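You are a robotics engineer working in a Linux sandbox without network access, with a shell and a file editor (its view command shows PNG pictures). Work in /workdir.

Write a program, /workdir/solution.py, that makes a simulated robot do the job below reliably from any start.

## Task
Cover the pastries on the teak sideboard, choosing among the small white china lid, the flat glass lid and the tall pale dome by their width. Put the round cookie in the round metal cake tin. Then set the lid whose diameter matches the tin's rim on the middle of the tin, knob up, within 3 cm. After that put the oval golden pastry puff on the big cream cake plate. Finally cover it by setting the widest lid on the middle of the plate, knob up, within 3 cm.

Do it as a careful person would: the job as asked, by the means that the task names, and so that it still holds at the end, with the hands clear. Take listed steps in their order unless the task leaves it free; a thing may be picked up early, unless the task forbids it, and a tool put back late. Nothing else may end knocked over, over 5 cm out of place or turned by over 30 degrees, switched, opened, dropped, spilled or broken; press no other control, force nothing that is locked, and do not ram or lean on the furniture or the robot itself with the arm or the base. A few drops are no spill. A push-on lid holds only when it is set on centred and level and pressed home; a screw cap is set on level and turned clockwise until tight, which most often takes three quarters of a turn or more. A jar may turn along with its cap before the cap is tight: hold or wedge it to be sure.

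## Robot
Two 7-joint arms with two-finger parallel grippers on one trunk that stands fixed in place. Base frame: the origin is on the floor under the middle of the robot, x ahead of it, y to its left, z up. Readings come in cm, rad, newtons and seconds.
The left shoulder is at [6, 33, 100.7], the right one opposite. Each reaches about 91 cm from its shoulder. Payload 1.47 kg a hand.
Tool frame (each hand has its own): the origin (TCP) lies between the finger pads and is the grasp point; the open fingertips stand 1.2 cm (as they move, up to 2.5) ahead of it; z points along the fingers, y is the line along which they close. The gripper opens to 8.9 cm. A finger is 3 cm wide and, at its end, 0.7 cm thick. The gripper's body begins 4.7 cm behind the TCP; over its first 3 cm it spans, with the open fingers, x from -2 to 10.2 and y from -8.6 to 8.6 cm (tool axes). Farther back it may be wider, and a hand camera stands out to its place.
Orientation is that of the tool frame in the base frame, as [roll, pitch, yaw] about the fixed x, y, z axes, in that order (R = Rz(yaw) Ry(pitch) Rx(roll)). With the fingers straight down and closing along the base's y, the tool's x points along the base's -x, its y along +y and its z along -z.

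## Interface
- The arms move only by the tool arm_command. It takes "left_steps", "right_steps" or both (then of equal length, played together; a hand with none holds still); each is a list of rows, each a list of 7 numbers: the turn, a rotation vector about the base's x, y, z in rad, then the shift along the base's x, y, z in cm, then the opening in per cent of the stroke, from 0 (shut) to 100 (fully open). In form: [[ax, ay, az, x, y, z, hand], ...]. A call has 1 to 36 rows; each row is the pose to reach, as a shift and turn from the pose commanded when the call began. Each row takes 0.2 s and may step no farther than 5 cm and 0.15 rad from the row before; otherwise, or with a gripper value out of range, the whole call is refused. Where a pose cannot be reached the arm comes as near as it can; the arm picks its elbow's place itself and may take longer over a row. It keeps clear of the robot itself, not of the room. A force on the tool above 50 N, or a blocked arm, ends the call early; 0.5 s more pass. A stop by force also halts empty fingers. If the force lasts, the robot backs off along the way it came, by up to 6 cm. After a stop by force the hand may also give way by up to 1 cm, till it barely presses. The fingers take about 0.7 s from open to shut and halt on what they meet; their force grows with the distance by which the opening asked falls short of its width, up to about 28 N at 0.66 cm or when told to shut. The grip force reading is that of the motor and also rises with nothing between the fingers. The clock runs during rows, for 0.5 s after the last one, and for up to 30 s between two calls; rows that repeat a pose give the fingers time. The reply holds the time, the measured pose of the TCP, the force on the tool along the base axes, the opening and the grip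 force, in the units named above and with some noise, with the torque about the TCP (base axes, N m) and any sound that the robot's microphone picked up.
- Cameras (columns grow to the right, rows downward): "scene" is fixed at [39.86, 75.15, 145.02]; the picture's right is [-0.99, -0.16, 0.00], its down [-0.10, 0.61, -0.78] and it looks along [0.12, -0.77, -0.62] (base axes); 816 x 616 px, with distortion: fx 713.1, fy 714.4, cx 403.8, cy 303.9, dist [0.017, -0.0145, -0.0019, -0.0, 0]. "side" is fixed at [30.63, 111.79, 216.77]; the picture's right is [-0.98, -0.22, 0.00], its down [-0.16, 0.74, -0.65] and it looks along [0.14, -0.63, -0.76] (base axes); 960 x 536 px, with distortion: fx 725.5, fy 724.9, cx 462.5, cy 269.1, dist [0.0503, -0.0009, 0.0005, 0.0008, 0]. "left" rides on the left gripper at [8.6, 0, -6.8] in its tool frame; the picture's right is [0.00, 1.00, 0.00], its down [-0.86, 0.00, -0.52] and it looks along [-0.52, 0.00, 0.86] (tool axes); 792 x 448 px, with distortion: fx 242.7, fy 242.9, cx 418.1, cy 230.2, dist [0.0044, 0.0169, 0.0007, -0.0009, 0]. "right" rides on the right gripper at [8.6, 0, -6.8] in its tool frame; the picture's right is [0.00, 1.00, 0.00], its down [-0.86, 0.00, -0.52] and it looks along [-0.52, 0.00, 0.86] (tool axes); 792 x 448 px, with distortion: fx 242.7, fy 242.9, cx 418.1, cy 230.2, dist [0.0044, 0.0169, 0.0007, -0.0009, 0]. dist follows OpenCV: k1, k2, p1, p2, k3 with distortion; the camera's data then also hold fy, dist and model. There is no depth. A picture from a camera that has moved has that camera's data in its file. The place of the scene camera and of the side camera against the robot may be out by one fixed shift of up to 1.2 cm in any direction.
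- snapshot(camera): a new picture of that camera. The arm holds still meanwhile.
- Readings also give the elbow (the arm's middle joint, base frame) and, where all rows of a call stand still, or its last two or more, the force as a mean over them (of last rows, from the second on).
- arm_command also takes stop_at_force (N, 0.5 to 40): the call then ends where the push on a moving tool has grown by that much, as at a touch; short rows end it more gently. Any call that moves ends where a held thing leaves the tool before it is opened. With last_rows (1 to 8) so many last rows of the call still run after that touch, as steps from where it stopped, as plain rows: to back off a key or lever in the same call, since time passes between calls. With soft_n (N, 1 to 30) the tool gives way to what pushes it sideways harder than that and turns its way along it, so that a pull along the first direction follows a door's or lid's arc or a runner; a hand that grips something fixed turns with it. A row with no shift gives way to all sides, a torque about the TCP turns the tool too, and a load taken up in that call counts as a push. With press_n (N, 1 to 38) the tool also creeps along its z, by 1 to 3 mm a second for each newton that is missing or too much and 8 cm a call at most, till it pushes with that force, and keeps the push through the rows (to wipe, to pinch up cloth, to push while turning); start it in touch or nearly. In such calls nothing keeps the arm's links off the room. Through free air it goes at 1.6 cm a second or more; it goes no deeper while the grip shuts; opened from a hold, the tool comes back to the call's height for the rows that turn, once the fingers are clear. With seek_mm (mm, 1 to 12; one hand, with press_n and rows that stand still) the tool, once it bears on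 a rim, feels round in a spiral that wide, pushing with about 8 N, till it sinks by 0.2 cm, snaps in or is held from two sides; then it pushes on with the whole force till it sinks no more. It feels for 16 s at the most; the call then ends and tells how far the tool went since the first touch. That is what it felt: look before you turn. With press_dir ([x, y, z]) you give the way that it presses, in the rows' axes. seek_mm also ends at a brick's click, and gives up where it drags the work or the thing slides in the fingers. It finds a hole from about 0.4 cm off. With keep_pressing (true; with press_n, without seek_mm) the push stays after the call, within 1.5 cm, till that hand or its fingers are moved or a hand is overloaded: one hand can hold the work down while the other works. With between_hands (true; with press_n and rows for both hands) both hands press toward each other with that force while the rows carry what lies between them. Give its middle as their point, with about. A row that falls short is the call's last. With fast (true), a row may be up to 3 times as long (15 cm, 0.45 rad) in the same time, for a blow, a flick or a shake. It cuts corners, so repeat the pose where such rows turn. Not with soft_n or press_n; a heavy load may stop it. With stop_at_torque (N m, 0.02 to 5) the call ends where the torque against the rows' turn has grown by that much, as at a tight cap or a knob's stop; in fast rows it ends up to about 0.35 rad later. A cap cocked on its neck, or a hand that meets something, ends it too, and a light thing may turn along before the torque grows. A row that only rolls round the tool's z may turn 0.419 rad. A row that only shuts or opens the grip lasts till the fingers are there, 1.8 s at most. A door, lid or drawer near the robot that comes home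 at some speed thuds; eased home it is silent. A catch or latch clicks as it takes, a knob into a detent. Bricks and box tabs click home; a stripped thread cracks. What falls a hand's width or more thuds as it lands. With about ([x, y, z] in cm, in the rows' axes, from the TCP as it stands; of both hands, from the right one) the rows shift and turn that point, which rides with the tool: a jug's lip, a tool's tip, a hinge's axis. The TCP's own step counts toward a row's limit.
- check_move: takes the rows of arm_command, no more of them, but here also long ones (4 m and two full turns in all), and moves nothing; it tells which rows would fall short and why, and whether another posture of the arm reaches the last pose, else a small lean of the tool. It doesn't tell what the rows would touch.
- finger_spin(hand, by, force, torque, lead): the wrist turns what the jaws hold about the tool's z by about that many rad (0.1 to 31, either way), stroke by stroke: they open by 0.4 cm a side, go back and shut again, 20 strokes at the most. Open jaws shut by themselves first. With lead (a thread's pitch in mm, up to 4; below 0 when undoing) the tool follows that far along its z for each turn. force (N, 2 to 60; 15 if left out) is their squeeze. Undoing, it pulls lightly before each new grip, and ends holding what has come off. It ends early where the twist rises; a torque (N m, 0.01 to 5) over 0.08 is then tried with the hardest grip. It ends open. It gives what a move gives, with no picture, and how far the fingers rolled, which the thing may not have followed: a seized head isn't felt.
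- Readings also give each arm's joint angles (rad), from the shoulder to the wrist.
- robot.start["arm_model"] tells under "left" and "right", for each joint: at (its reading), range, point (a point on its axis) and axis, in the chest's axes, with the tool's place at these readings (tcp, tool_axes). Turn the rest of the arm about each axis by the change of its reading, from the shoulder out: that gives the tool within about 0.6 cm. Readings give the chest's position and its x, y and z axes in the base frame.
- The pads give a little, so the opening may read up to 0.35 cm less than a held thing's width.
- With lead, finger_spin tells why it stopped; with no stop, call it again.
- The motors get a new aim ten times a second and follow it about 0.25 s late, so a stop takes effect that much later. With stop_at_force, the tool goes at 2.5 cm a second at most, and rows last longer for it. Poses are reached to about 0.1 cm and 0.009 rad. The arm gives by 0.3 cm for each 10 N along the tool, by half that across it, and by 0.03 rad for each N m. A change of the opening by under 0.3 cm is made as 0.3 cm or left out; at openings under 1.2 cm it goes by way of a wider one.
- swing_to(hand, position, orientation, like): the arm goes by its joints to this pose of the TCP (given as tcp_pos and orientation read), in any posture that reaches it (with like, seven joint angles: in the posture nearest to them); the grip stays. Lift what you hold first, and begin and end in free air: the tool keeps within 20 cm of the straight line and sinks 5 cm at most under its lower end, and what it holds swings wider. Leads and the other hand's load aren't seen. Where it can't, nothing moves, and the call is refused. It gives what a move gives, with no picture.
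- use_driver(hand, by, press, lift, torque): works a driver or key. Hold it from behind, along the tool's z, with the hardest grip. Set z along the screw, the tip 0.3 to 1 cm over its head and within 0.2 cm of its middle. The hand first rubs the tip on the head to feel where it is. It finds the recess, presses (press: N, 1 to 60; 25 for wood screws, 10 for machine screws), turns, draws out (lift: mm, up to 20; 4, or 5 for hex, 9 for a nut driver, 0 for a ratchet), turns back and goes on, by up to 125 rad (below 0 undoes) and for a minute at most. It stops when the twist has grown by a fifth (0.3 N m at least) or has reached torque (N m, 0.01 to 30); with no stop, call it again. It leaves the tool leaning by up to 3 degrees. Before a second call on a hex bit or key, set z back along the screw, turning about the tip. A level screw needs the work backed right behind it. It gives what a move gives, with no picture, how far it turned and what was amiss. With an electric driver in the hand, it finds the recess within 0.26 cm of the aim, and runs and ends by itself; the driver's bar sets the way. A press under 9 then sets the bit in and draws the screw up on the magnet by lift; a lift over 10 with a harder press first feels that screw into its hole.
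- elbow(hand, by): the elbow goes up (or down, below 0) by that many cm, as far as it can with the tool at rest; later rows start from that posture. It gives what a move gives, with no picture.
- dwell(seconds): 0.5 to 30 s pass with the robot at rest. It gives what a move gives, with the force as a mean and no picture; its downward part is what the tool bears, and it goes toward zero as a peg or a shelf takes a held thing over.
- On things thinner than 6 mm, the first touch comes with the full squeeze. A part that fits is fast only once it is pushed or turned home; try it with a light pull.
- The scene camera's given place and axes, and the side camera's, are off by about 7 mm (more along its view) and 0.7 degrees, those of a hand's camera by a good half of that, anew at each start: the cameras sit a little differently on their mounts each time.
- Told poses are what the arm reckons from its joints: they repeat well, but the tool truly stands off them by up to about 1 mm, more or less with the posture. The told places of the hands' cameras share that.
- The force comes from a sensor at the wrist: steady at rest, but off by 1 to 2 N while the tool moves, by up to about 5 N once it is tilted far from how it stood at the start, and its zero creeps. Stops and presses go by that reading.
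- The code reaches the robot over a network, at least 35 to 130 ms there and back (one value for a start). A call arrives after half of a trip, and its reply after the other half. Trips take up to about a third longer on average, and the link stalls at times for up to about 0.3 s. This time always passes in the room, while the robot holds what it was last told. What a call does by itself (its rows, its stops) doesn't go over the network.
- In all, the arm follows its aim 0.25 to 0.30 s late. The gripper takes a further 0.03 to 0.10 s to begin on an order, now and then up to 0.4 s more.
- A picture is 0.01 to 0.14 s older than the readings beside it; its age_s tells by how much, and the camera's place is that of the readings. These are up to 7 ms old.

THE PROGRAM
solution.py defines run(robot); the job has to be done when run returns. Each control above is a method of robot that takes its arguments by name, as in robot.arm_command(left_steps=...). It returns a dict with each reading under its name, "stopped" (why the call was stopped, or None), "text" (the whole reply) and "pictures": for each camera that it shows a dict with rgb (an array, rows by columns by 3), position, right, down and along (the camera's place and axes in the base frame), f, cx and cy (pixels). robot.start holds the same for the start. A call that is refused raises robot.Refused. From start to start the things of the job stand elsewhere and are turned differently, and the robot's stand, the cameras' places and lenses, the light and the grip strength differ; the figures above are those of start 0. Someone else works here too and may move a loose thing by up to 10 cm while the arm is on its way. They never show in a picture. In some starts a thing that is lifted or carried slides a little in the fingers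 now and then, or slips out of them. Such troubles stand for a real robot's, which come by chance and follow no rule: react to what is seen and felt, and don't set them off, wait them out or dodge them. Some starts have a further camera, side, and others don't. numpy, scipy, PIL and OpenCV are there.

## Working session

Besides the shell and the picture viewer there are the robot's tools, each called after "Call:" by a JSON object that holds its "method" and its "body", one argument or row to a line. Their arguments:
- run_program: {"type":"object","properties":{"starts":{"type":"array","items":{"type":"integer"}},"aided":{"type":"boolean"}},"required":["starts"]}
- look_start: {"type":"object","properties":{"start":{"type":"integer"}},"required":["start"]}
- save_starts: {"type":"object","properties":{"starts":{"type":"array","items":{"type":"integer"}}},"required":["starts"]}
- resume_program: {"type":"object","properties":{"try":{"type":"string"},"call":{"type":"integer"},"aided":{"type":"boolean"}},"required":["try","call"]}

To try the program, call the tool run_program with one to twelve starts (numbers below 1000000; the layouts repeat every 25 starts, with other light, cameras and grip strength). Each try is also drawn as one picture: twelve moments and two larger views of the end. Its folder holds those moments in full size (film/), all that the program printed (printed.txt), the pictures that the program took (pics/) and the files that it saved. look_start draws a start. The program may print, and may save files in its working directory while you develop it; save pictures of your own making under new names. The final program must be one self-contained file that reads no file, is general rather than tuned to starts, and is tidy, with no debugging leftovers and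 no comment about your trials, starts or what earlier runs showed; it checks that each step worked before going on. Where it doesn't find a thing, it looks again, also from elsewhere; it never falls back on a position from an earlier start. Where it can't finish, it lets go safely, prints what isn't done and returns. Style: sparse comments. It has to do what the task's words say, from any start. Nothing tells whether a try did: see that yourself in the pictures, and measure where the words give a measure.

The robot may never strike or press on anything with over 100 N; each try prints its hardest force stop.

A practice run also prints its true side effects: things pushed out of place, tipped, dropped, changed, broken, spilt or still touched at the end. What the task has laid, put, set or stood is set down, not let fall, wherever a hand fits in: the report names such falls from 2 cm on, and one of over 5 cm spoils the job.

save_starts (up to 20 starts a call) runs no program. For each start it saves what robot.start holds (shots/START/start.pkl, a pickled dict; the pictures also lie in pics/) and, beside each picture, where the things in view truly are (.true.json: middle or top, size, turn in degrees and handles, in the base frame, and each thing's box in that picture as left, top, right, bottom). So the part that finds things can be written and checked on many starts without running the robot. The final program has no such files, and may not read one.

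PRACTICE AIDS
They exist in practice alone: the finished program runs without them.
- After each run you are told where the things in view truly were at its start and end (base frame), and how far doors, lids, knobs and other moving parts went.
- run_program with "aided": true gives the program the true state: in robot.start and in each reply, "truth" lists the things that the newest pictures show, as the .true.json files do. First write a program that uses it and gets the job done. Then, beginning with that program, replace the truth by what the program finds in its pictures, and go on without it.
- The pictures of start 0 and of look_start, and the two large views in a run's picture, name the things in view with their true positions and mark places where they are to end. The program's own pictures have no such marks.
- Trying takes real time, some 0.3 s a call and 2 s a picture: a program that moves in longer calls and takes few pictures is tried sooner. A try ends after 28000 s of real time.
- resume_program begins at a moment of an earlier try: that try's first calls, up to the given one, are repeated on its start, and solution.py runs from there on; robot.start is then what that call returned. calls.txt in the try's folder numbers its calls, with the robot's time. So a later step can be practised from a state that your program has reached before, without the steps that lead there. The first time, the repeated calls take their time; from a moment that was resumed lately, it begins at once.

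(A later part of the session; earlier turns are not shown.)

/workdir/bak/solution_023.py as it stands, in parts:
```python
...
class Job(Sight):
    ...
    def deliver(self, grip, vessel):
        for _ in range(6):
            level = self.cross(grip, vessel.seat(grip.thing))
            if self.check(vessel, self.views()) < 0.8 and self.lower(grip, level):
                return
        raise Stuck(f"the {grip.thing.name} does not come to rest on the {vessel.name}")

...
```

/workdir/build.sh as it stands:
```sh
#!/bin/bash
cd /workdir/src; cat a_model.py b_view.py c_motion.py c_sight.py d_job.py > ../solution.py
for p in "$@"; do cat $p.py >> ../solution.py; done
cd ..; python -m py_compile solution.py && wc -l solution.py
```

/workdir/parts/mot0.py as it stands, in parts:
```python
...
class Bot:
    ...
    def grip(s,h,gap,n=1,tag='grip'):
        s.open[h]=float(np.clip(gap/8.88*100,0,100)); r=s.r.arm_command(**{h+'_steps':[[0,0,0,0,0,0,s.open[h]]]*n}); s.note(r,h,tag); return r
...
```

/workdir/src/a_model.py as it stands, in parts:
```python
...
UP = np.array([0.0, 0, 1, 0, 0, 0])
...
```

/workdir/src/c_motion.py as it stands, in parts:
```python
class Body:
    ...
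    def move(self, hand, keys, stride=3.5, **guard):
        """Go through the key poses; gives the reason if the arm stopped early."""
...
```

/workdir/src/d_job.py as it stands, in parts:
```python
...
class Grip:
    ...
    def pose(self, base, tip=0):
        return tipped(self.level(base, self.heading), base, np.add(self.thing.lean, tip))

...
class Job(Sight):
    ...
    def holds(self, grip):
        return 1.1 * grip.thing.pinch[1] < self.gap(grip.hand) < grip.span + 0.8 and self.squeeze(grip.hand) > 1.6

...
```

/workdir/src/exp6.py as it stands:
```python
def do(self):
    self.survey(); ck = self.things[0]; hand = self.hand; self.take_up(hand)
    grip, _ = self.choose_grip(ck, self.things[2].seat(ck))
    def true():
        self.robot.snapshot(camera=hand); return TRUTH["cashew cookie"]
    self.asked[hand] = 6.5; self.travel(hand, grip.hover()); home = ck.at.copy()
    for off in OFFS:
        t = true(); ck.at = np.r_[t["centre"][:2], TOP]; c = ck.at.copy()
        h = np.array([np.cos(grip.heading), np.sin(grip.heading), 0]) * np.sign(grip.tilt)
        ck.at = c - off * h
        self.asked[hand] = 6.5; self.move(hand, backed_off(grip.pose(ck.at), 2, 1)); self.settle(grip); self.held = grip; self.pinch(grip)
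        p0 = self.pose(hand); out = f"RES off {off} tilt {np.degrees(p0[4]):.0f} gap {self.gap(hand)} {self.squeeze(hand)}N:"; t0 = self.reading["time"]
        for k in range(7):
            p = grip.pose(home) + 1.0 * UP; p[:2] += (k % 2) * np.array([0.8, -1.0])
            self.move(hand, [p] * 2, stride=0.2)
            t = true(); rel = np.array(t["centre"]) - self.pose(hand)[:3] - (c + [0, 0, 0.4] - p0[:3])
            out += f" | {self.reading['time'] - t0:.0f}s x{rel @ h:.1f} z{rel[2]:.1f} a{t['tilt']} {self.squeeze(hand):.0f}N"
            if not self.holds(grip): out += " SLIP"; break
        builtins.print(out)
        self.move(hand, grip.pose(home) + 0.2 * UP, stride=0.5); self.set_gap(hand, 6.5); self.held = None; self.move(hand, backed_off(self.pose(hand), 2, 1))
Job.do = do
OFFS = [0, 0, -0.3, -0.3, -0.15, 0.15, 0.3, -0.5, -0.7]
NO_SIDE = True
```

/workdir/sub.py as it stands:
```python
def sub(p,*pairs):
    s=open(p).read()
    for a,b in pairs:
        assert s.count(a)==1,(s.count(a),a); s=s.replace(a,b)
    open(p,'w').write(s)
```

Call:
{"method": "run_program", "body": {
  "starts": [410,35],
  "aided": true
}}

```text
start 410: the program ran to its end; ended at 271 s after 224 calls; force stops 0; side effects: none; picture: runs/031_start410/film.png
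truly, at the start (base frame, cm): cashew cookie middle [28.6, -43.6, 83.4], turned 121.0 degrees; round cake tin middle [45.3, -38.2, 86.0], turned -135.0 degrees; glass pot lid middle [60.1, -51.6, 85.2], turned -135.0 degrees; curry puff middle [22.4, -50.3, 84.3], turned 108.0 degrees; cake plate middle [65.8, -23.3, 83.9], turned -135.0 degrees; cake dome middle [41.6, -61.3, 89.5], turned -135.0 degrees; back blind slat middle [55.8, -67.2, 145.5], turned to 0.0 degrees (shut -2.0, open 70.0); back blind slat middle [50.4, -72.6, 145.5], turned to 0.0 degrees (shut -2.0, open 70.0); back blind slat middle [61.2, -61.8, 145.5], turned to 0.0 degrees (shut -2.0, open 70.0); back blind slat middle [45.0, -78.0, 145.5], turned to 0.0 degrees (shut -2.0, open 70.0); back blind slat middle [66.6, -56.4, 145.5], turned to 0.0 degrees (shut -2.0, open 70.0); china mug lid middle [70.0, -3.5, 84.5], turned -135.0 degrees; back blind slat middle [39.6, -83.4, 145.5], turned to 0.0 degrees (shut -2.0, open 70.0)
truly, at the end (base frame, cm): cashew cookie middle [29.5, -43.7, 83.4], turned 120.0 degrees; round cake tin middle [45.3, -38.2, 86.0], turned -135.0 degrees; glass pot lid middle [60.1, -51.6, 85.2], turned -135.0 degrees; curry puff middle [22.4, -50.3, 84.3], turned 108.0 degrees; cake plate middle [65.8, -23.3, 83.9], turned -135.0 degrees; cake dome middle [41.6, -61.3, 89.5], turned -135.0 degrees; thai tea box middle [37.2, -44.8, 52.1], turned -127.0 degrees; thai tea box middle [27.4, -54.4, 52.1], turned -142.0 degrees; thai tea box middle [45.1, -52.6, 52.1], turned -130.0 degrees; thai tea box middle [46.7, -35.5, 52.1], turned -127.0 degrees; thai tea box middle [35.2, -62.2, 52.1], turned -131.0 degrees; teak sideboard eighth door middle [28.3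, -38.2, 45.7], turned to 0.0 degrees (shut 0.0, open 100.0); big black oven door middle [-3.1, -70.9, 103.1], turned to 0.0 degrees (shut 0.0, open 88.0)
truly, parts that move: back blind slat turns from -2 (shut) to 70 (open) degrees: 0 at the start, 0 to 0 on the way, 0 at the end; back blind slat turns from -2 (shut) to 70 (open) degrees: 0 at the start, 0 to 0 on the way, 0 at the end; back blind slat turns from -2 (shut) to 70 (open) degrees: 0 at the start, 0 to 0 on the way, 0 at the end; back blind slat turns from -2 (shut) to 70 (open) degrees: 0 at the start, 0 to 0 on the way, 0 at the end; back blind slat turns from -2 (shut) to 70 (open) degrees: 0 at the start, 0 to 0 on the way, 0 at the end; back blind slat turns from -2 (shut) to 70 (open) degrees: 0 at the start, 0 to 0 on the way, 0 at the end; back blind slat turns from -2 (shut) to 70 (open) degrees: 0 at the start, 0 to 0 on the way, 0 at the end; back blind slat turns from -2 (shut) to 70 (open) degrees: 0 at the start, 0 to 0 on the way, 0 at the end
RES off 0 tilt 25 gap 4.84 7.8N: | 2s x0.1 z0.0 a1 7N | 4s x-0.0 z0.1 a0 7N | 7s x0.0 z0.1 a1 8N | 9s x0.1 z0.0 a0 8N | 11s x0.0 z0.1 a1 7N | 14s x-0.0 z0.1 a0 8N | 16s x0.0 z0.0 a1 8N
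RES off 0 tilt 25 gap 4.84 6.3N: | 2s x0.0 z0.0 a0 6N | 4s x0.0 z0.1 a1 6N | 6s x-0.0 z0.1 a0 6N | 9s x-0.0 z0.1 a0 6N | 11s x-0.0 z0.0 a0 7N | 14s x0.0 z0.1 a1 6N | 16s x0.0 z0.1 a0 7N
RES off -0.3 tilt 25 gap 4.84 6.4N: | 2s x0.0 z0.1 a0 6N | 4s x0.0 z0.1 a0 7N | 6s x-0.1 z0.1 a1 6N | 9s x0.0 z0.1 a0 7N | 11s x0.0 z-0.0 a0 6N | 14s x0.0 z0.0 a0 6N | 16s x0.0 z0.0 a0 6N
RES off -0.3 tilt 25 gap 4.84 6.0N: | 2s x-0.1 z0.1 a0 6N | 4s x-0.1 z0.1 a0 6N | 6s x0.0 z0.1 a0 6N | 9s x0.0 z0.0 a0 6N | 11s x0.0 z0.0 a0 6N | 14s x0.0 z0.1 a0 6N | 16s x0.0 z-0.0 a1 6N
RES off -0.15 tilt 25 gap 4.84 6.3N: | 2s x0.1 z0.0 a1 7N | 4s x0.1 z0.0 a1 6N | 6s x0.0 z0.0 a0 6N | 9s x0.1 z0.1 a0 7N | 11s x0.1 z0.0 a1 6N | 13s x0.0 z0.0 a0 6N | 16s x-0.0 z0.1 a0 6N
RES off 0.15 tilt 25 gap 4.84 6.4N: | 2s x0.1 z0.0 a0 6N | 4s x0.0 z0.0 a1 6N | 7s x-0.0 z0.1 a0 7N | 9s x-0.1 z-0.0 a5 6N | 11s x0.0 z-0.0 a4 6N | 14s x0.0 z0.0 a5 6N | 16s x-0.0 z-0.0 a5 6N
RES off 0.3 tilt 25 gap 4.84 5.7N: | 2s x0.0 z0.1 a0 5N | 4s x0.0 z0.1 a1 5N | 6s x0.0 z0.1 a0 5N | 9s x-0.1 z0.1 a0 6N | 11s x0.0 z0.1 a0 5N | 14s x0.0 z0.1 a0 6N | 16s x0.0 z0.0 a1 5N
RES off -0.5 tilt 25 gap 4.84 5.6N: | 2s x-0.1 z0.1 a0 5N | 4s x0.0 z0.1 a1 5N | 7s x-0.1 z0.0 a0 5N | 9s x-0.1 z0.0 a4 6N | 11s x-0.1 z0.1 a4 5N | 14s x0.0 z0.1 a4 5N | 16s x-0.1 z0.1 a4 5N
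RES off -0.7 tilt 25 gap 4.84 7.4N: | 2s x0.0 z0.0 a1 8N | 4s x0.1 z0.1 a0 8N | 7s x0.0 z0.0 a1 8N | 9s x0.1 z0.1 a1 8N | 11s x0.1 z0.1 a1 7N | 14s x0.0 z0.1 a0 8N | 16s x0.0 z0.1 a1 8N

start 35: the program ran to its end; ended at 264 s after 222 calls; force stops 0; side effects: none; picture: runs/031_start35/film.png
truly, at the start (base frame, cm): cashew cookie middle [28.6, -43.6, 83.4], turned 121.0 degrees; round cake tin middle [45.3, -38.2, 86.0], turned -135.0 degrees; glass pot lid middle [60.1, -51.6, 85.2], turned -135.0 degrees; curry puff middle [22.4, -50.3, 84.3], turned 108.0 degrees; cake plate middle [65.8, -23.3, 83.9], turned -135.0 degrees; cake dome middle [41.6, -61.3, 89.5], turned -135.0 degrees; back blind slat middle [55.8, -67.2, 145.5], turned to 0.0 degrees (shut -2.0, open 70.0); back blind slat middle [50.4, -72.6, 145.5], turned to 0.0 degrees (shut -2.0, open 70.0); back blind slat middle [61.2, -61.8, 145.5], turned to 0.0 degrees (shut -2.0, open 70.0); back blind slat middle [45.0, -78.0, 145.5], turned to 0.0 degrees (shut -2.0, open 70.0); back blind slat middle [66.6, -56.4, 145.5], turned to 0.0 degrees (shut -2.0, open 70.0); back blind slat middle [39.6, -83.4, 145.5], turned to 0.0 degrees (shut -2.0, open 70.0); back blind slat middle [72.1, -51.0, 145.5], turned to 0.0 degrees (shut -2.0, open 70.0)
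truly, at the end (base frame, cm): cashew cookie middle [29.2, -43.4, 83.4], turned 115.0 degrees; round cake tin middle [45.3, -38.2, 86.0], turned -135.0 degrees; glass pot lid middle [60.1, -51.6, 85.2], turned -135.0 degrees; curry puff middle [22.4, -50.3, 84.3], turned 108.0 degrees; cake plate middle [65.8, -23.3, 83.9], turned -135.0 degrees; cake dome middle [41.6, -61.3, 89.5], turned -135.0 degrees; thai tea box middle [37.2, -44.8, 52.1], turned -127.0 degrees; thai tea box middle [27.4, -54.4, 52.1], turned -142.0 degrees; thai tea box middle [46.7, -35.5, 52.1], turned -127.0 degrees; thai tea box middle [35.2, -62.2, 52.1], turned -131.0 degrees; teak sideboard eighth door middle [28.3, -38.2, 45.7], turned to 0.0 degrees (shut 0.0, open 100.0); big black oven door middle [-3.1, -70.9, 103.1], turned to 0.0 degrees (shut 0.0, open 88.0)
truly, parts that move: back blind slat turns from -2 (shut) to 70 (open) degrees: 0 at the start, 0 to 0 on the way, 0 at the end; back blind slat turns from -2 (shut) to 70 (open) degrees: 0 at the start, 0 to 0 on the way, 0 at the end; back blind slat turns from -2 (shut) to 70 (open) degrees: 0 at the start, 0 to 0 on the way, 0 at the end; back blind slat turns from -2 (shut) to 70 (open) degrees: 0 at the start, 0 to 0 on the way, 0 at the end; back blind slat turns from -2 (shut) to 70 (open) degrees: 0 at the start, 0 to 0 on the way, 0 at the end; back blind slat turns from -2 (shut) to 70 (open) degrees: 0 at the start, 0 to 0 on the way, 0 at the end; back blind slat turns from -2 (shut) to 70 (open) degrees: 0 at the start, 0 to 0 on the way, 0 at the end; big black oven door turns from 0 (shut) to 88 (open) degrees: 0 at the start, 0 to 0 on the way, 0 at the end
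RES off 0 tilt 25 gap 4.96 9.2N: | 2s x-0.0 z-0.0 a0 9N | 4s x-0.0 z0.0 a0 8N | 7s x0.0 z0.0 a0 8N | 9s x-0.0 z-0.0 a0 9N | 11s x-0.0 z0.1 a0 8N | 13s x-0.0 z0.0 a0 9N | 16s x0.0 z0.1 a0 9N
RES off 0 tilt 25 gap 4.92 9.0N: | 2s x-0.0 z0.1 a1 9N | 4s x0.0 z0.0 a0 8N | 6s x-0.0 z0.1 a0 9N | 9s x0.0 z0.1 a0 9N | 11s x0.0 z0.1 a0 8N | 13s x-0.0 z0.0 a0 9N | 16s x0.0 z0.0 a0 9N
RES off -0.3 tilt 25 gap 4.88 8.5N: | 2s x0.0 z0.1 a0 8N | 4s x0.0 z0.0 a0 8N | 6s x0.1 z0.1 a0 8N | 9s x0.0 z0.1 a0 8N | 11s x-0.0 z0.1 a0 8N | 13s x0.1 z0.0 a0 8N | 16s x0.1 z0.0 a0 8N
RES off -0.3 tilt 25 gap 4.88 7.3N: | 2s x0.0 z0.1 a0 8N | 4s x-0.1 z0.1 a0 7N | 6s x-0.0 z0.0 a0 7N | 9s x-0.1 z0.1 a0 7N | 11s x0.0 z0.0 a0 7N | 13s x-0.0 z0.0 a0 6N | 16s x-0.0 z0.1 a0 7N
RES off -0.15 tilt 25 gap 4.92 8.3N: | 2s x0.0 z0.0 a0 8N | 4s x-0.0 z0.1 a0 8N | 6s x0.0 z0.1 a1 8N | 9s x0.1 z0.1 a0 8N | 11s x0.0 z0.1 a0 8N | 13s x0.0 z0.0 a2 7N | 16s x0.1 z0.0 a2 7N
RES off 0.15 tilt 25 gap 4.88 5.8N: | 2s x-0.0 z0.1 a1 6N | 4s x-0.1 z0.1 a0 6N | 7s x-0.1 z0.1 a0 6N | 9s x-0.1 z0.1 a0 6N | 11s x-0.1 z0.1 a0 6N | 14s x-0.1 z0.0 a0 5N | 16s x-0.1 z0.1 a0 5N
RES off 0.3 tilt 25 gap 4.84 7.4N: | 2s x0.1 z0.1 a1 7N | 4s x0.0 z0.1 a1 7N | 6s x-0.0 z0.0 a0 8N | 9s x-0.0 z0.1 a0 7N | 11s x-0.0 z0.1 a0 8N | 13s x0.1 z0.1 a0 7N | 16s x0.0 z0.1 a0 8N
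RES off -0.5 tilt 25 gap 4.84 5.1N: | 2s x-0.0 z0.0 a0 5N | 4s x0.1 z0.0 a1 5N | 7s x0.0 z0.1 a0 5N | 9s x-0.0 z0.1 a1 4N | 11s x-0.1 z0.1 a0 5N | 14s x0.0 z0.0 a1 5N | 16s x-0.0 z0.1 a1 5N
RES off -0.7 tilt 25 gap 4.84 10.0N: | 2s x-0.1 z0.0 a0 10N | 4s x-0.0 z0.0 a0 10N | 6s x-0.1 z0.0 a0 10N | 9s x-0.0 z0.1 a0 10N | 11s x-0.0 z0.0 a0 10N | 13s x-0.1 z0.0 a0 10N | 16s x-0.0 z0.1 a0 10N
```

```bash
cd /workdir; cat slides.py; python slides.py 028; python slides.py 030; python slides.py 026
```

```text
import glob,re,sys
for f in sorted(glob.glob('runs/*/trace.txt')):
    if f<'runs/'+(sys.argv[1] if len(sys.argv)>1 else '0'): continue
    name=None; z0=None; out=[]; prev=None
    for l in open(f):
        if l.startswith(('CHOSE','PLAN')) and not l.startswith('PLAN  '): name=l.split()[1]
        m=re.match(r'#(\d+) ([\d.]+) (\w) n(\d+) \[(.*?)\] \[(.*?)\] F\[(.*?)\] gap ([\d.]+) ([\d.]+)N(.*)',l)
        if not m: continue
        n=int(m[4]); p=[float(x) for x in m[5].split()]; gap=float(m[8]); F=float(m[9]); fz=float(m[7].split(',')[2])
        if z0 is None and n==1 and F>1.5 and gap>1: z0=p[2]; k=0; fs=[]; rise=[]
        elif z0 is not None:
            if 'left the tool' in m[10] or F<1.5 and n>1: out.append(f'{name}:SLIP@{len(fs)}'); z0=None
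            elif n==1 and F<1.5:
                if fs: out.append(f'{name}:{prev[2]-z0:.1f}'+(f'(f{fs[0]:.0f})' if name in('glass','dome') else ''))
                z0=None
            elif n>1: fs.append(fz)
        prev=p
    print(f[5:-10],*out)
028_start109 cookie:SLIP@1 cookie:SLIP@2 cookie:0.3 glass:6.5(f-3) puff:0.8 dome:1.9(f-4)
028_start219 cookie:0.3 glass:6.0(f-2) puff:SLIP@0 puff:0.0 puff:SLIP@2 puff:0.0 dome:1.2(f-2)
028_start308 cookie:SLIP@4 glass:6.1(f-3) puff:0.3 puff:1.1 dome:SLIP@1 dome:1.1(f-2)
028_start402
028_start410 cookie:SLIP@2 cookie:0.4 glass:-0.0(f-2) glass:6.0(f-3) puff:SLIP@1 puff:0.8 dome:1.1(f-2)
028_start411 cookie:0.3 glass:6.0(f-3) puff:0.0 puff:0.8 dome:1.0(f-2)
030_start109 cookie:-0.0 cookie:0.3 glass:6.0(f-3) puff:0.8 dome:1.0(f-3)
030_start308 cookie:0.3 glass:6.0(f-2) puff:-0.0 puff:0.8 dome:1.0(f-2)
030_start402 cookie:0.3 glass:-0.1(f-3) glass:6.0(f-2) puff:-0.0 puff:0.8 dome:1.0(f-2)
030_start410 cookie:SLIP@1 cookie:SLIP@1 cookie:SLIP@2 cookie:0.0 glass:6.1(f-3) puff:0.0 puff:1.0 dome:1.1(f-2)
030_start412 cookie:0.5 glass:6.0(f-3) puff:SLIP@0 puff:0.8 dome:1.2(f-2)
030_start423 cookie:0.3 glass:6.1(f-2) puff:-0.0 puff:SLIP@0 puff:-0.3 puff:0.8 dome:1.0(f-2)
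031_start35 None:0.2 None:0.1 None:0.1 None:0.1 None:0.1 None:0.1 None:0.2 None:0.1 None:0.1
031_start410 None:0.2 None:0.1 None:0.1 None:0.1 None:0.1 None:0.2 None:0.0 None:0.1 None:0.1
030_start109 cookie:-0.0 cookie:0.3 glass:6.0(f-3) puff:0.8 dome:1.0(f-3)
030_start308 cookie:0.3 glass:6.0(f-2) puff:-0.0 puff:0.8 dome:1.0(f-2)
030_start402 cookie:0.3 glass:-0.1(f-3) glass:6.0(f-2) puff:-0.0 puff:0.8 dome:1.0(f-2)
030_start410 cookie:SLIP@1 cookie:SLIP@1 cookie:SLIP@2 cookie:0.0 glass:6.1(f-3) puff:0.0 puff:1.0 dome:1.1(f-2)
030_start412 cookie:0.5 glass:6.0(f-3) puff:SLIP@0 puff:0.8 dome:1.2(f-2)
030_start423 cookie:0.3 glass:6.1(f-2) puff:-0.0 puff:SLIP@0 puff:-0.3 puff:0.8 dome:1.0(f-2)
031_start35 None:0.2 None:0.1 None:0.1 None:0.1 None:0.1 None:0.1 None:0.2 None:0.1 None:0.1
031_start410 None:0.2 None:0.1 None:0.1 None:0.1 None:0.1 None:0.2 None:0.0 None:0.1 None:0.1
026_start302 cookie:0.3 glass:6.0(f-2) puff:0.0 puff:0.8 dome:1.0(f-2)
026_start304 cookie:0.3 glass:6.1(f-2) puff:0.9 dome:1.1(f-2)
026_start306 cookie:0.3 glass:6.0(f-3) puff:0.8 dome:1.5(f-2)
026_start308 cookie:0.3 glass:1.0(f1)
026_start310 cookie:0.3 glass:6.0(f-2) puff:0.8 dome:1.0(f-0)
026_start311 cookie:0.3 glass:6.1(f-4) puff:-0.0 puff:0.8 dome:1.3(f-3)
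026_start315 cookie:0.3 glass:6.0(f-2) puff:0.0 puff:0.8 dome:1.0(f-1)
026_start318 cookie:0.3 glass:6.0(f-3) puff:0.0 puff:0.8 dome:1.1(f-2)
028_start109 cookie:SLIP@1 cookie:SLIP@2 cookie:0.3 glass:6.5(f-3) puff:0.8 dome:1.9(f-4)
028_start219 cookie:0.3 glass:6.0(f-2) puff:SLIP@0 puff:0.0 puff:SLIP@2 puff:0.0 dome:1.2(f-2)
028_start308 cookie:SLIP@4 glass:6.1(f-3) puff:0.3 puff:1.1 dome:SLIP@1 dome:1.1(f-2)
028_start402
028_start410 cookie:SLIP@2 cookie:0.4 glass:-0.0(f-2) glass:6.0(f-3) puff:SLIP@1 puff:0.8 dome:1.1(f-2)
028_start411 cookie:0.3 glass:6.0(f-3) puff:0.0 puff:0.8 dome:1.0(f-2)
030_start109 cookie:-0.0 cookie:0.3 glass:6.0(f-3) puff:0.8 dome:1.0(f-3)
030_start308 cookie:0.3 glass:6.0(f-2) puff:-0.0 puff:0.8 dome:1.0(f-2)
030_start402 cookie:0.3 glass:-0.1(f-3) glass:6.0(f-2) puff:-0.0 puff:0.8 dome:1.0(f-2)
030_start410 cookie:SLIP@1 cookie:SLIP@1 cookie:SLIP@2 cookie:0.0 glass:6.1(f-3) puff:0.0 puff:1.0 dome:1.1(f-2)
030_start412 cookie:0.5 glass:6.0(f-3) puff:SLIP@0 puff:0.8 dome:1.2(f-2)
030_start423 cookie:0.3 glass:6.1(f-2) puff:-0.0 puff:SLIP@0 puff:-0.3 puff:0.8 dome:1.0(f-2)
031_start35 None:0.2 None:0.1 None:0.1 None:0.1 None:0.1 None:0.1 None:0.2 None:0.1 None:0.1
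031_start410 None:0.2 None:0.1 None:0.1 None:0.1 None:0.1 None:0.2 None:0.0 None:0.1 None:0.1
```

```bash
cd /workdir; python - <<'EOF'
from sub import sub
sub('src/exp6.py',
("p = grip.pose(home) + 1.0 * UP; p[:2] += (k % 2) * np.array([0.8, -1.0])\n            self.move(hand, [p] * 2, stride=0.2)",
 "p = grip.pose(home) + (1.05 if k == 0 else 2.6) * UP; p[:2] += (k % 2) * np.array([2.5, -2.0]); p[5] += 0.3 * (k % 2)\n            self.move(hand, [p] * 2, stride=0.5 if k == 0 else 1.5)"),
("range(7)","range(6)"),
("OFFS = [0, 0, -0.3, -0.3, -0.15, 0.15, 0.3, -0.5, -0.7]","OFFS = [0, 0.2, -0.3, 0, 0.2, -0.3, 0, -0.6]"),
("self.move(hand, grip.pose(home) + 0.2 * UP, stride=0.5);","self.move(hand, grip.pose(home) + (0.2 if self.holds(grip) else 3) * UP, stride=0.5);"))
EOF
./build.sh dev exp6
```

```text
1261 solution.py
```

Call:
{"method": "run_program", "body": {
  "starts": [410,35],
  "aided": true
}}

```text
start 410: the program ran to its end; ended at 175 s after 130 calls; force stops 3, the hardest at 50 N; side effects: none; picture: runs/032_start410/film.png
truly, at the start (base frame, cm): cashew cookie middle [28.6, -43.6, 83.4], turned 121.0 degrees; round cake tin middle [45.3, -38.2, 86.0], turned -135.0 degrees; glass pot lid middle [60.1, -51.6, 85.2], turned -135.0 degrees; curry puff middle [22.4, -50.3, 84.3], turned 108.0 degrees; cake plate middle [65.8, -23.3, 83.9], turned -135.0 degrees; cake dome middle [41.6, -61.3, 89.5], turned -135.0 degrees; back blind slat middle [55.8, -67.2, 145.5], turned to 0.0 degrees (shut -2.0, open 70.0); back blind slat middle [50.4, -72.6, 145.5], turned to 0.0 degrees (shut -2.0, open 70.0); back blind slat middle [61.2, -61.8, 145.5], turned to 0.0 degrees (shut -2.0, open 70.0); back blind slat middle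 [45.0, -78.0, 145.5], turned to 0.0 degrees (shut -2.0, open 70.0); back blind slat middle [66.6, -56.4, 145.5], turned to 0.0 degrees (shut -2.0, open 70.0); china mug lid middle [70.0, -3.5, 84.5], turned -135.0 degrees; back blind slat middle [39.6, -83.4, 145.5], turned to 0.0 degrees (shut -2.0, open 70.0)
truly, at the end (base frame, cm): cashew cookie middle [32.7, -47.0, 83.4], turned 119.0 degrees; round cake tin middle [45.3, -38.2, 86.0], turned -135.0 degrees; glass pot lid middle [60.1, -51.6, 85.2], turned -135.0 degrees; curry puff middle [22.4, -50.3, 84.3], turned 108.0 degrees; cake plate middle [65.8, -23.3, 83.9], turned -135.0 degrees; cake dome middle [42.1, -63.0, 89.5], turned -140.0 degrees; thai tea box middle [37.2, -44.8, 52.1], turned -127.0 degrees; thai tea box middle [27.4, -54.4, 52.1], turned -142.0 degrees; thai tea box middle [45.1, -52.6, 52.1], turned -130.0 degrees; thai tea box middle [46.7, -35.5, 52.1], turned -127.0 degrees; big black oven door middle [-3.1, -70.9, 103.1], turned to 0.0 degrees (shut 0.0, open 88.0); thai tea box middle [35.2, -62.2, 52.1], turned -131.0 degrees
truly, parts that move: back blind slat turns from -2 (shut) to 70 (open) degrees: 0 at the start, 0 to 0 on the way, 0 at the end; back blind slat turns from -2 (shut) to 70 (open) degrees: 0 at the start, 0 to 0 on the way, 0 at the end; back blind slat turns from -2 (shut) to 70 (open) degrees: 0 at the start, 0 to 0 on the way, 0 at the end; back blind slat turns from -2 (shut) to 70 (open) degrees: 0 at the start, 0 to 0 on the way, 0 at the end; back blind slat turns from -2 (shut) to 70 (open) degrees: 0 at the start, 0 to 0 on the way, 0 at the end; back blind slat turns from -2 (shut) to 70 (open) degrees: 0 at the start, 0 to 0 on the way, 0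 at the end; back blind slat turns from -2 (shut) to 70 (open) degrees: 0 at the start, 0 to 0 on the way, 0 at the end; back blind slat turns from -2 (shut) to 70 (open) degrees: 0 at the start, 0 to 0 on the way, 0 at the end
RES off 0 tilt 25 gap 3.0 0.5N: | 1s x-4.8 z-0.5 a0 0N SLIP
RES off 0.2 tilt 26 gap 2.8 0.1N: | 4s x-4.7 z2.1 a0 0N SLIP
RES off -0.3 tilt 25 gap 2.8 0.2N: | 4s x-4.6 z1.8 a0 0N SLIP
RES off 0 tilt 25 gap 2.8 0.1N: | 4s x-5.2 z1.8 a0 0N SLIP
RES off 0.2 tilt 26 gap 2.8 0.1N: | 4s x-5.5 z1.9 a0 0N SLIP
RES off -0.3 tilt 26 gap 2.8 0.0N: | 4s x-4.6 z0.4 a0 0N SLIP
RES off 0 tilt 25 gap 2.8 0.0N: | 4s x-5.1 z1.0 a0 0N SLIP
RES off -0.6 tilt 25 gap 4.48 6.0N: | 2s x-0.4 z-0.0 a0 0N SLIP

start 35: the program ran to its end; ended at 183 s after 173 calls; force stops 0; side effects: none; picture: runs/032_start35/film.png
truly, at the start (base frame, cm): cashew cookie middle [28.6, -43.6, 83.4], turned 121.0 degrees; round cake tin middle [45.3, -38.2, 86.0], turned -135.0 degrees; glass pot lid middle [60.1, -51.6, 85.2], turned -135.0 degrees; curry puff middle [22.4, -50.3, 84.3], turned 108.0 degrees; cake plate middle [65.8, -23.3, 83.9], turned -135.0 degrees; cake dome middle [41.6, -61.3, 89.5], turned -135.0 degrees; back blind slat middle [55.8, -67.2, 145.5], turned to 0.0 degrees (shut -2.0, open 70.0); back blind slat middle [50.4, -72.6, 145.5], turned to 0.0 degrees (shut -2.0, open 70.0); back blind slat middle [61.2, -61.8, 145.5], turned to 0.0 degrees (shut -2.0, open 70.0); back blind slat middle [45.0, -78.0, 145.5], turned to 0.0 degrees (shut -2.0, open 70.0); back blind slat middle [66.6, -56.4, 145.5], turned to 0.0 degrees (shut -2.0, open 70.0); back blind slat middle [39.6, -83.4, 145.5], turned to 0.0 degrees (shut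 -2.0, open 70.0); back blind slat middle [72.1, -51.0, 145.5], turned to 0.0 degrees (shut -2.0, open 70.0)
truly, at the end (base frame, cm): cashew cookie middle [29.1, -43.4, 83.4], turned 120.0 degrees; round cake tin middle [45.3, -38.2, 86.0], turned -135.0 degrees; glass pot lid middle [60.1, -51.6, 85.2], turned -135.0 degrees; curry puff middle [22.4, -50.3, 84.3], turned 108.0 degrees; cake plate middle [65.8, -23.3, 83.9], turned -135.0 degrees; cake dome middle [41.6, -61.3, 89.5], turned -135.0 degrees; thai tea box middle [37.2, -44.8, 52.1], turned -127.0 degrees; thai tea box middle [27.4, -54.4, 52.1], turned -142.0 degrees; thai tea box middle [46.7, -35.5, 52.1], turned -127.0 degrees; thai tea box middle [35.2, -62.2, 52.1], turned -131.0 degrees; teak sideboard eighth door middle [28.3, -38.2, 45.7], turned to 0.0 degrees (shut 0.0, open 100.0); big black oven door middle [-3.1, -70.9, 103.1], turned to 0.0 degrees (shut 0.0, open 88.0)
truly, parts that move: back blind slat turns from -2 (shut) to 70 (open) degrees: 0 at the start, 0 to 0 on the way, 0 at the end; back blind slat turns from -2 (shut) to 70 (open) degrees: 0 at the start, 0 to 0 on the way, 0 at the end; back blind slat turns from -2 (shut) to 70 (open) degrees: 0 at the start, 0 to 0 on the way, 0 at the end; back blind slat turns from -2 (shut) to 70 (open) degrees: 0 at the start, 0 to 0 on the way, 0 at the end; back blind slat turns from -2 (shut) to 70 (open) degrees: 0 at the start, 0 to 0 on the way, 0 at the end; back blind slat turns from -2 (shut) to 70 (open) degrees: 0 at the start, 0 to 0 on the way, 0 at the end; back blind slat turns from -2 (shut) to 70 (open) degrees: 0 at the start, 0 to 0 on the way, 0 at the end; big black oven door turns from 0 (shut) to 88 (open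) degrees: 0 at the start, 0 to 0 on the way, 0 at the end
RES off 0 tilt 25 gap 4.88 6.7N: | 1s x-0.0 z0.0 a0 6N | 3s x-0.0 z0.1 a0 7N | 4s x-0.1 z0.1 a0 6N | 6s x0.0 z0.1 a0 6N | 7s x0.1 z0.0 a0 6N | 9s x0.1 z0.1 a1 6N
RES off 0.2 tilt 25 gap 4.88 5.4N: | 1s x0.1 z0.1 a1 5N | 3s x0.0 z0.0 a0 5N | 4s x0.1 z0.1 a1 4N | 6s x0.0 z0.1 a0 5N | 7s x0.1 z0.1 a0 5N | 9s x0.1 z0.1 a0 5N
RES off -0.3 tilt 25 gap 4.84 5.7N: | 1s x-0.1 z0.1 a0 6N | 3s x0.0 z0.0 a3 6N | 4s x-0.1 z0.1 a4 5N | 6s x-0.0 z0.1 a3 6N | 7s x-0.1 z0.1 a4 5N | 9s x-0.1 z0.1 a4 5N
RES off 0 tilt 26 gap 5.0 14.0N: | 2s x0.0 z0.1 a0 13N | 4s x0.0 z0.1 a1 14N | 5s x0.0 z0.1 a0 13N | 6s x0.1 z0.1 a0 14N | 8s x-0.0 z0.0 a0 13N | 10s x-0.0 z0.1 a1 11N
RES off 0.2 tilt 25 gap 4.96 10.3N: | 1s x-0.0 z0.1 a0 10N | 3s x-0.0 z0.1 a0 10N | 4s x-1.0 z-2.6 a0 0N SLIP
RES off -0.3 tilt 25 gap 4.96 8.7N: | 2s x0.1 z0.0 a0 8N | 3s x0.1 z0.0 a1 8N | 5s x0.0 z0.1 a0 9N | 6s x0.1 z0.1 a1 8N | 8s x0.1 z0.0 a0 8N | 9s x0.1 z0.0 a1 8N
RES off 0 tilt 25 gap 5.0 11.4N: | 1s x-0.2 z0.0 a2 9N | 3s x-0.3 z0.1 a1 8N | 4s x-0.4 z0.0 a2 8N | 6s x-0.3 z0.1 a1 8N | 7s x-0.4 z0.1 a2 7N | 9s x-0.3 z0.1 a4 8N
RES off -0.6 tilt 25 gap 4.84 5.8N: | 2s x0.1 z-0.0 a0 6N | 3s x0.1 z0.0 a4 6N | 4s x0.1 z0.0 a3 7N | 6s x0.0 z-0.0 a7 6N | 7s x-0.0 z0.0 a7 6N | 9s x0.0 z-0.0 a7 6N
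```

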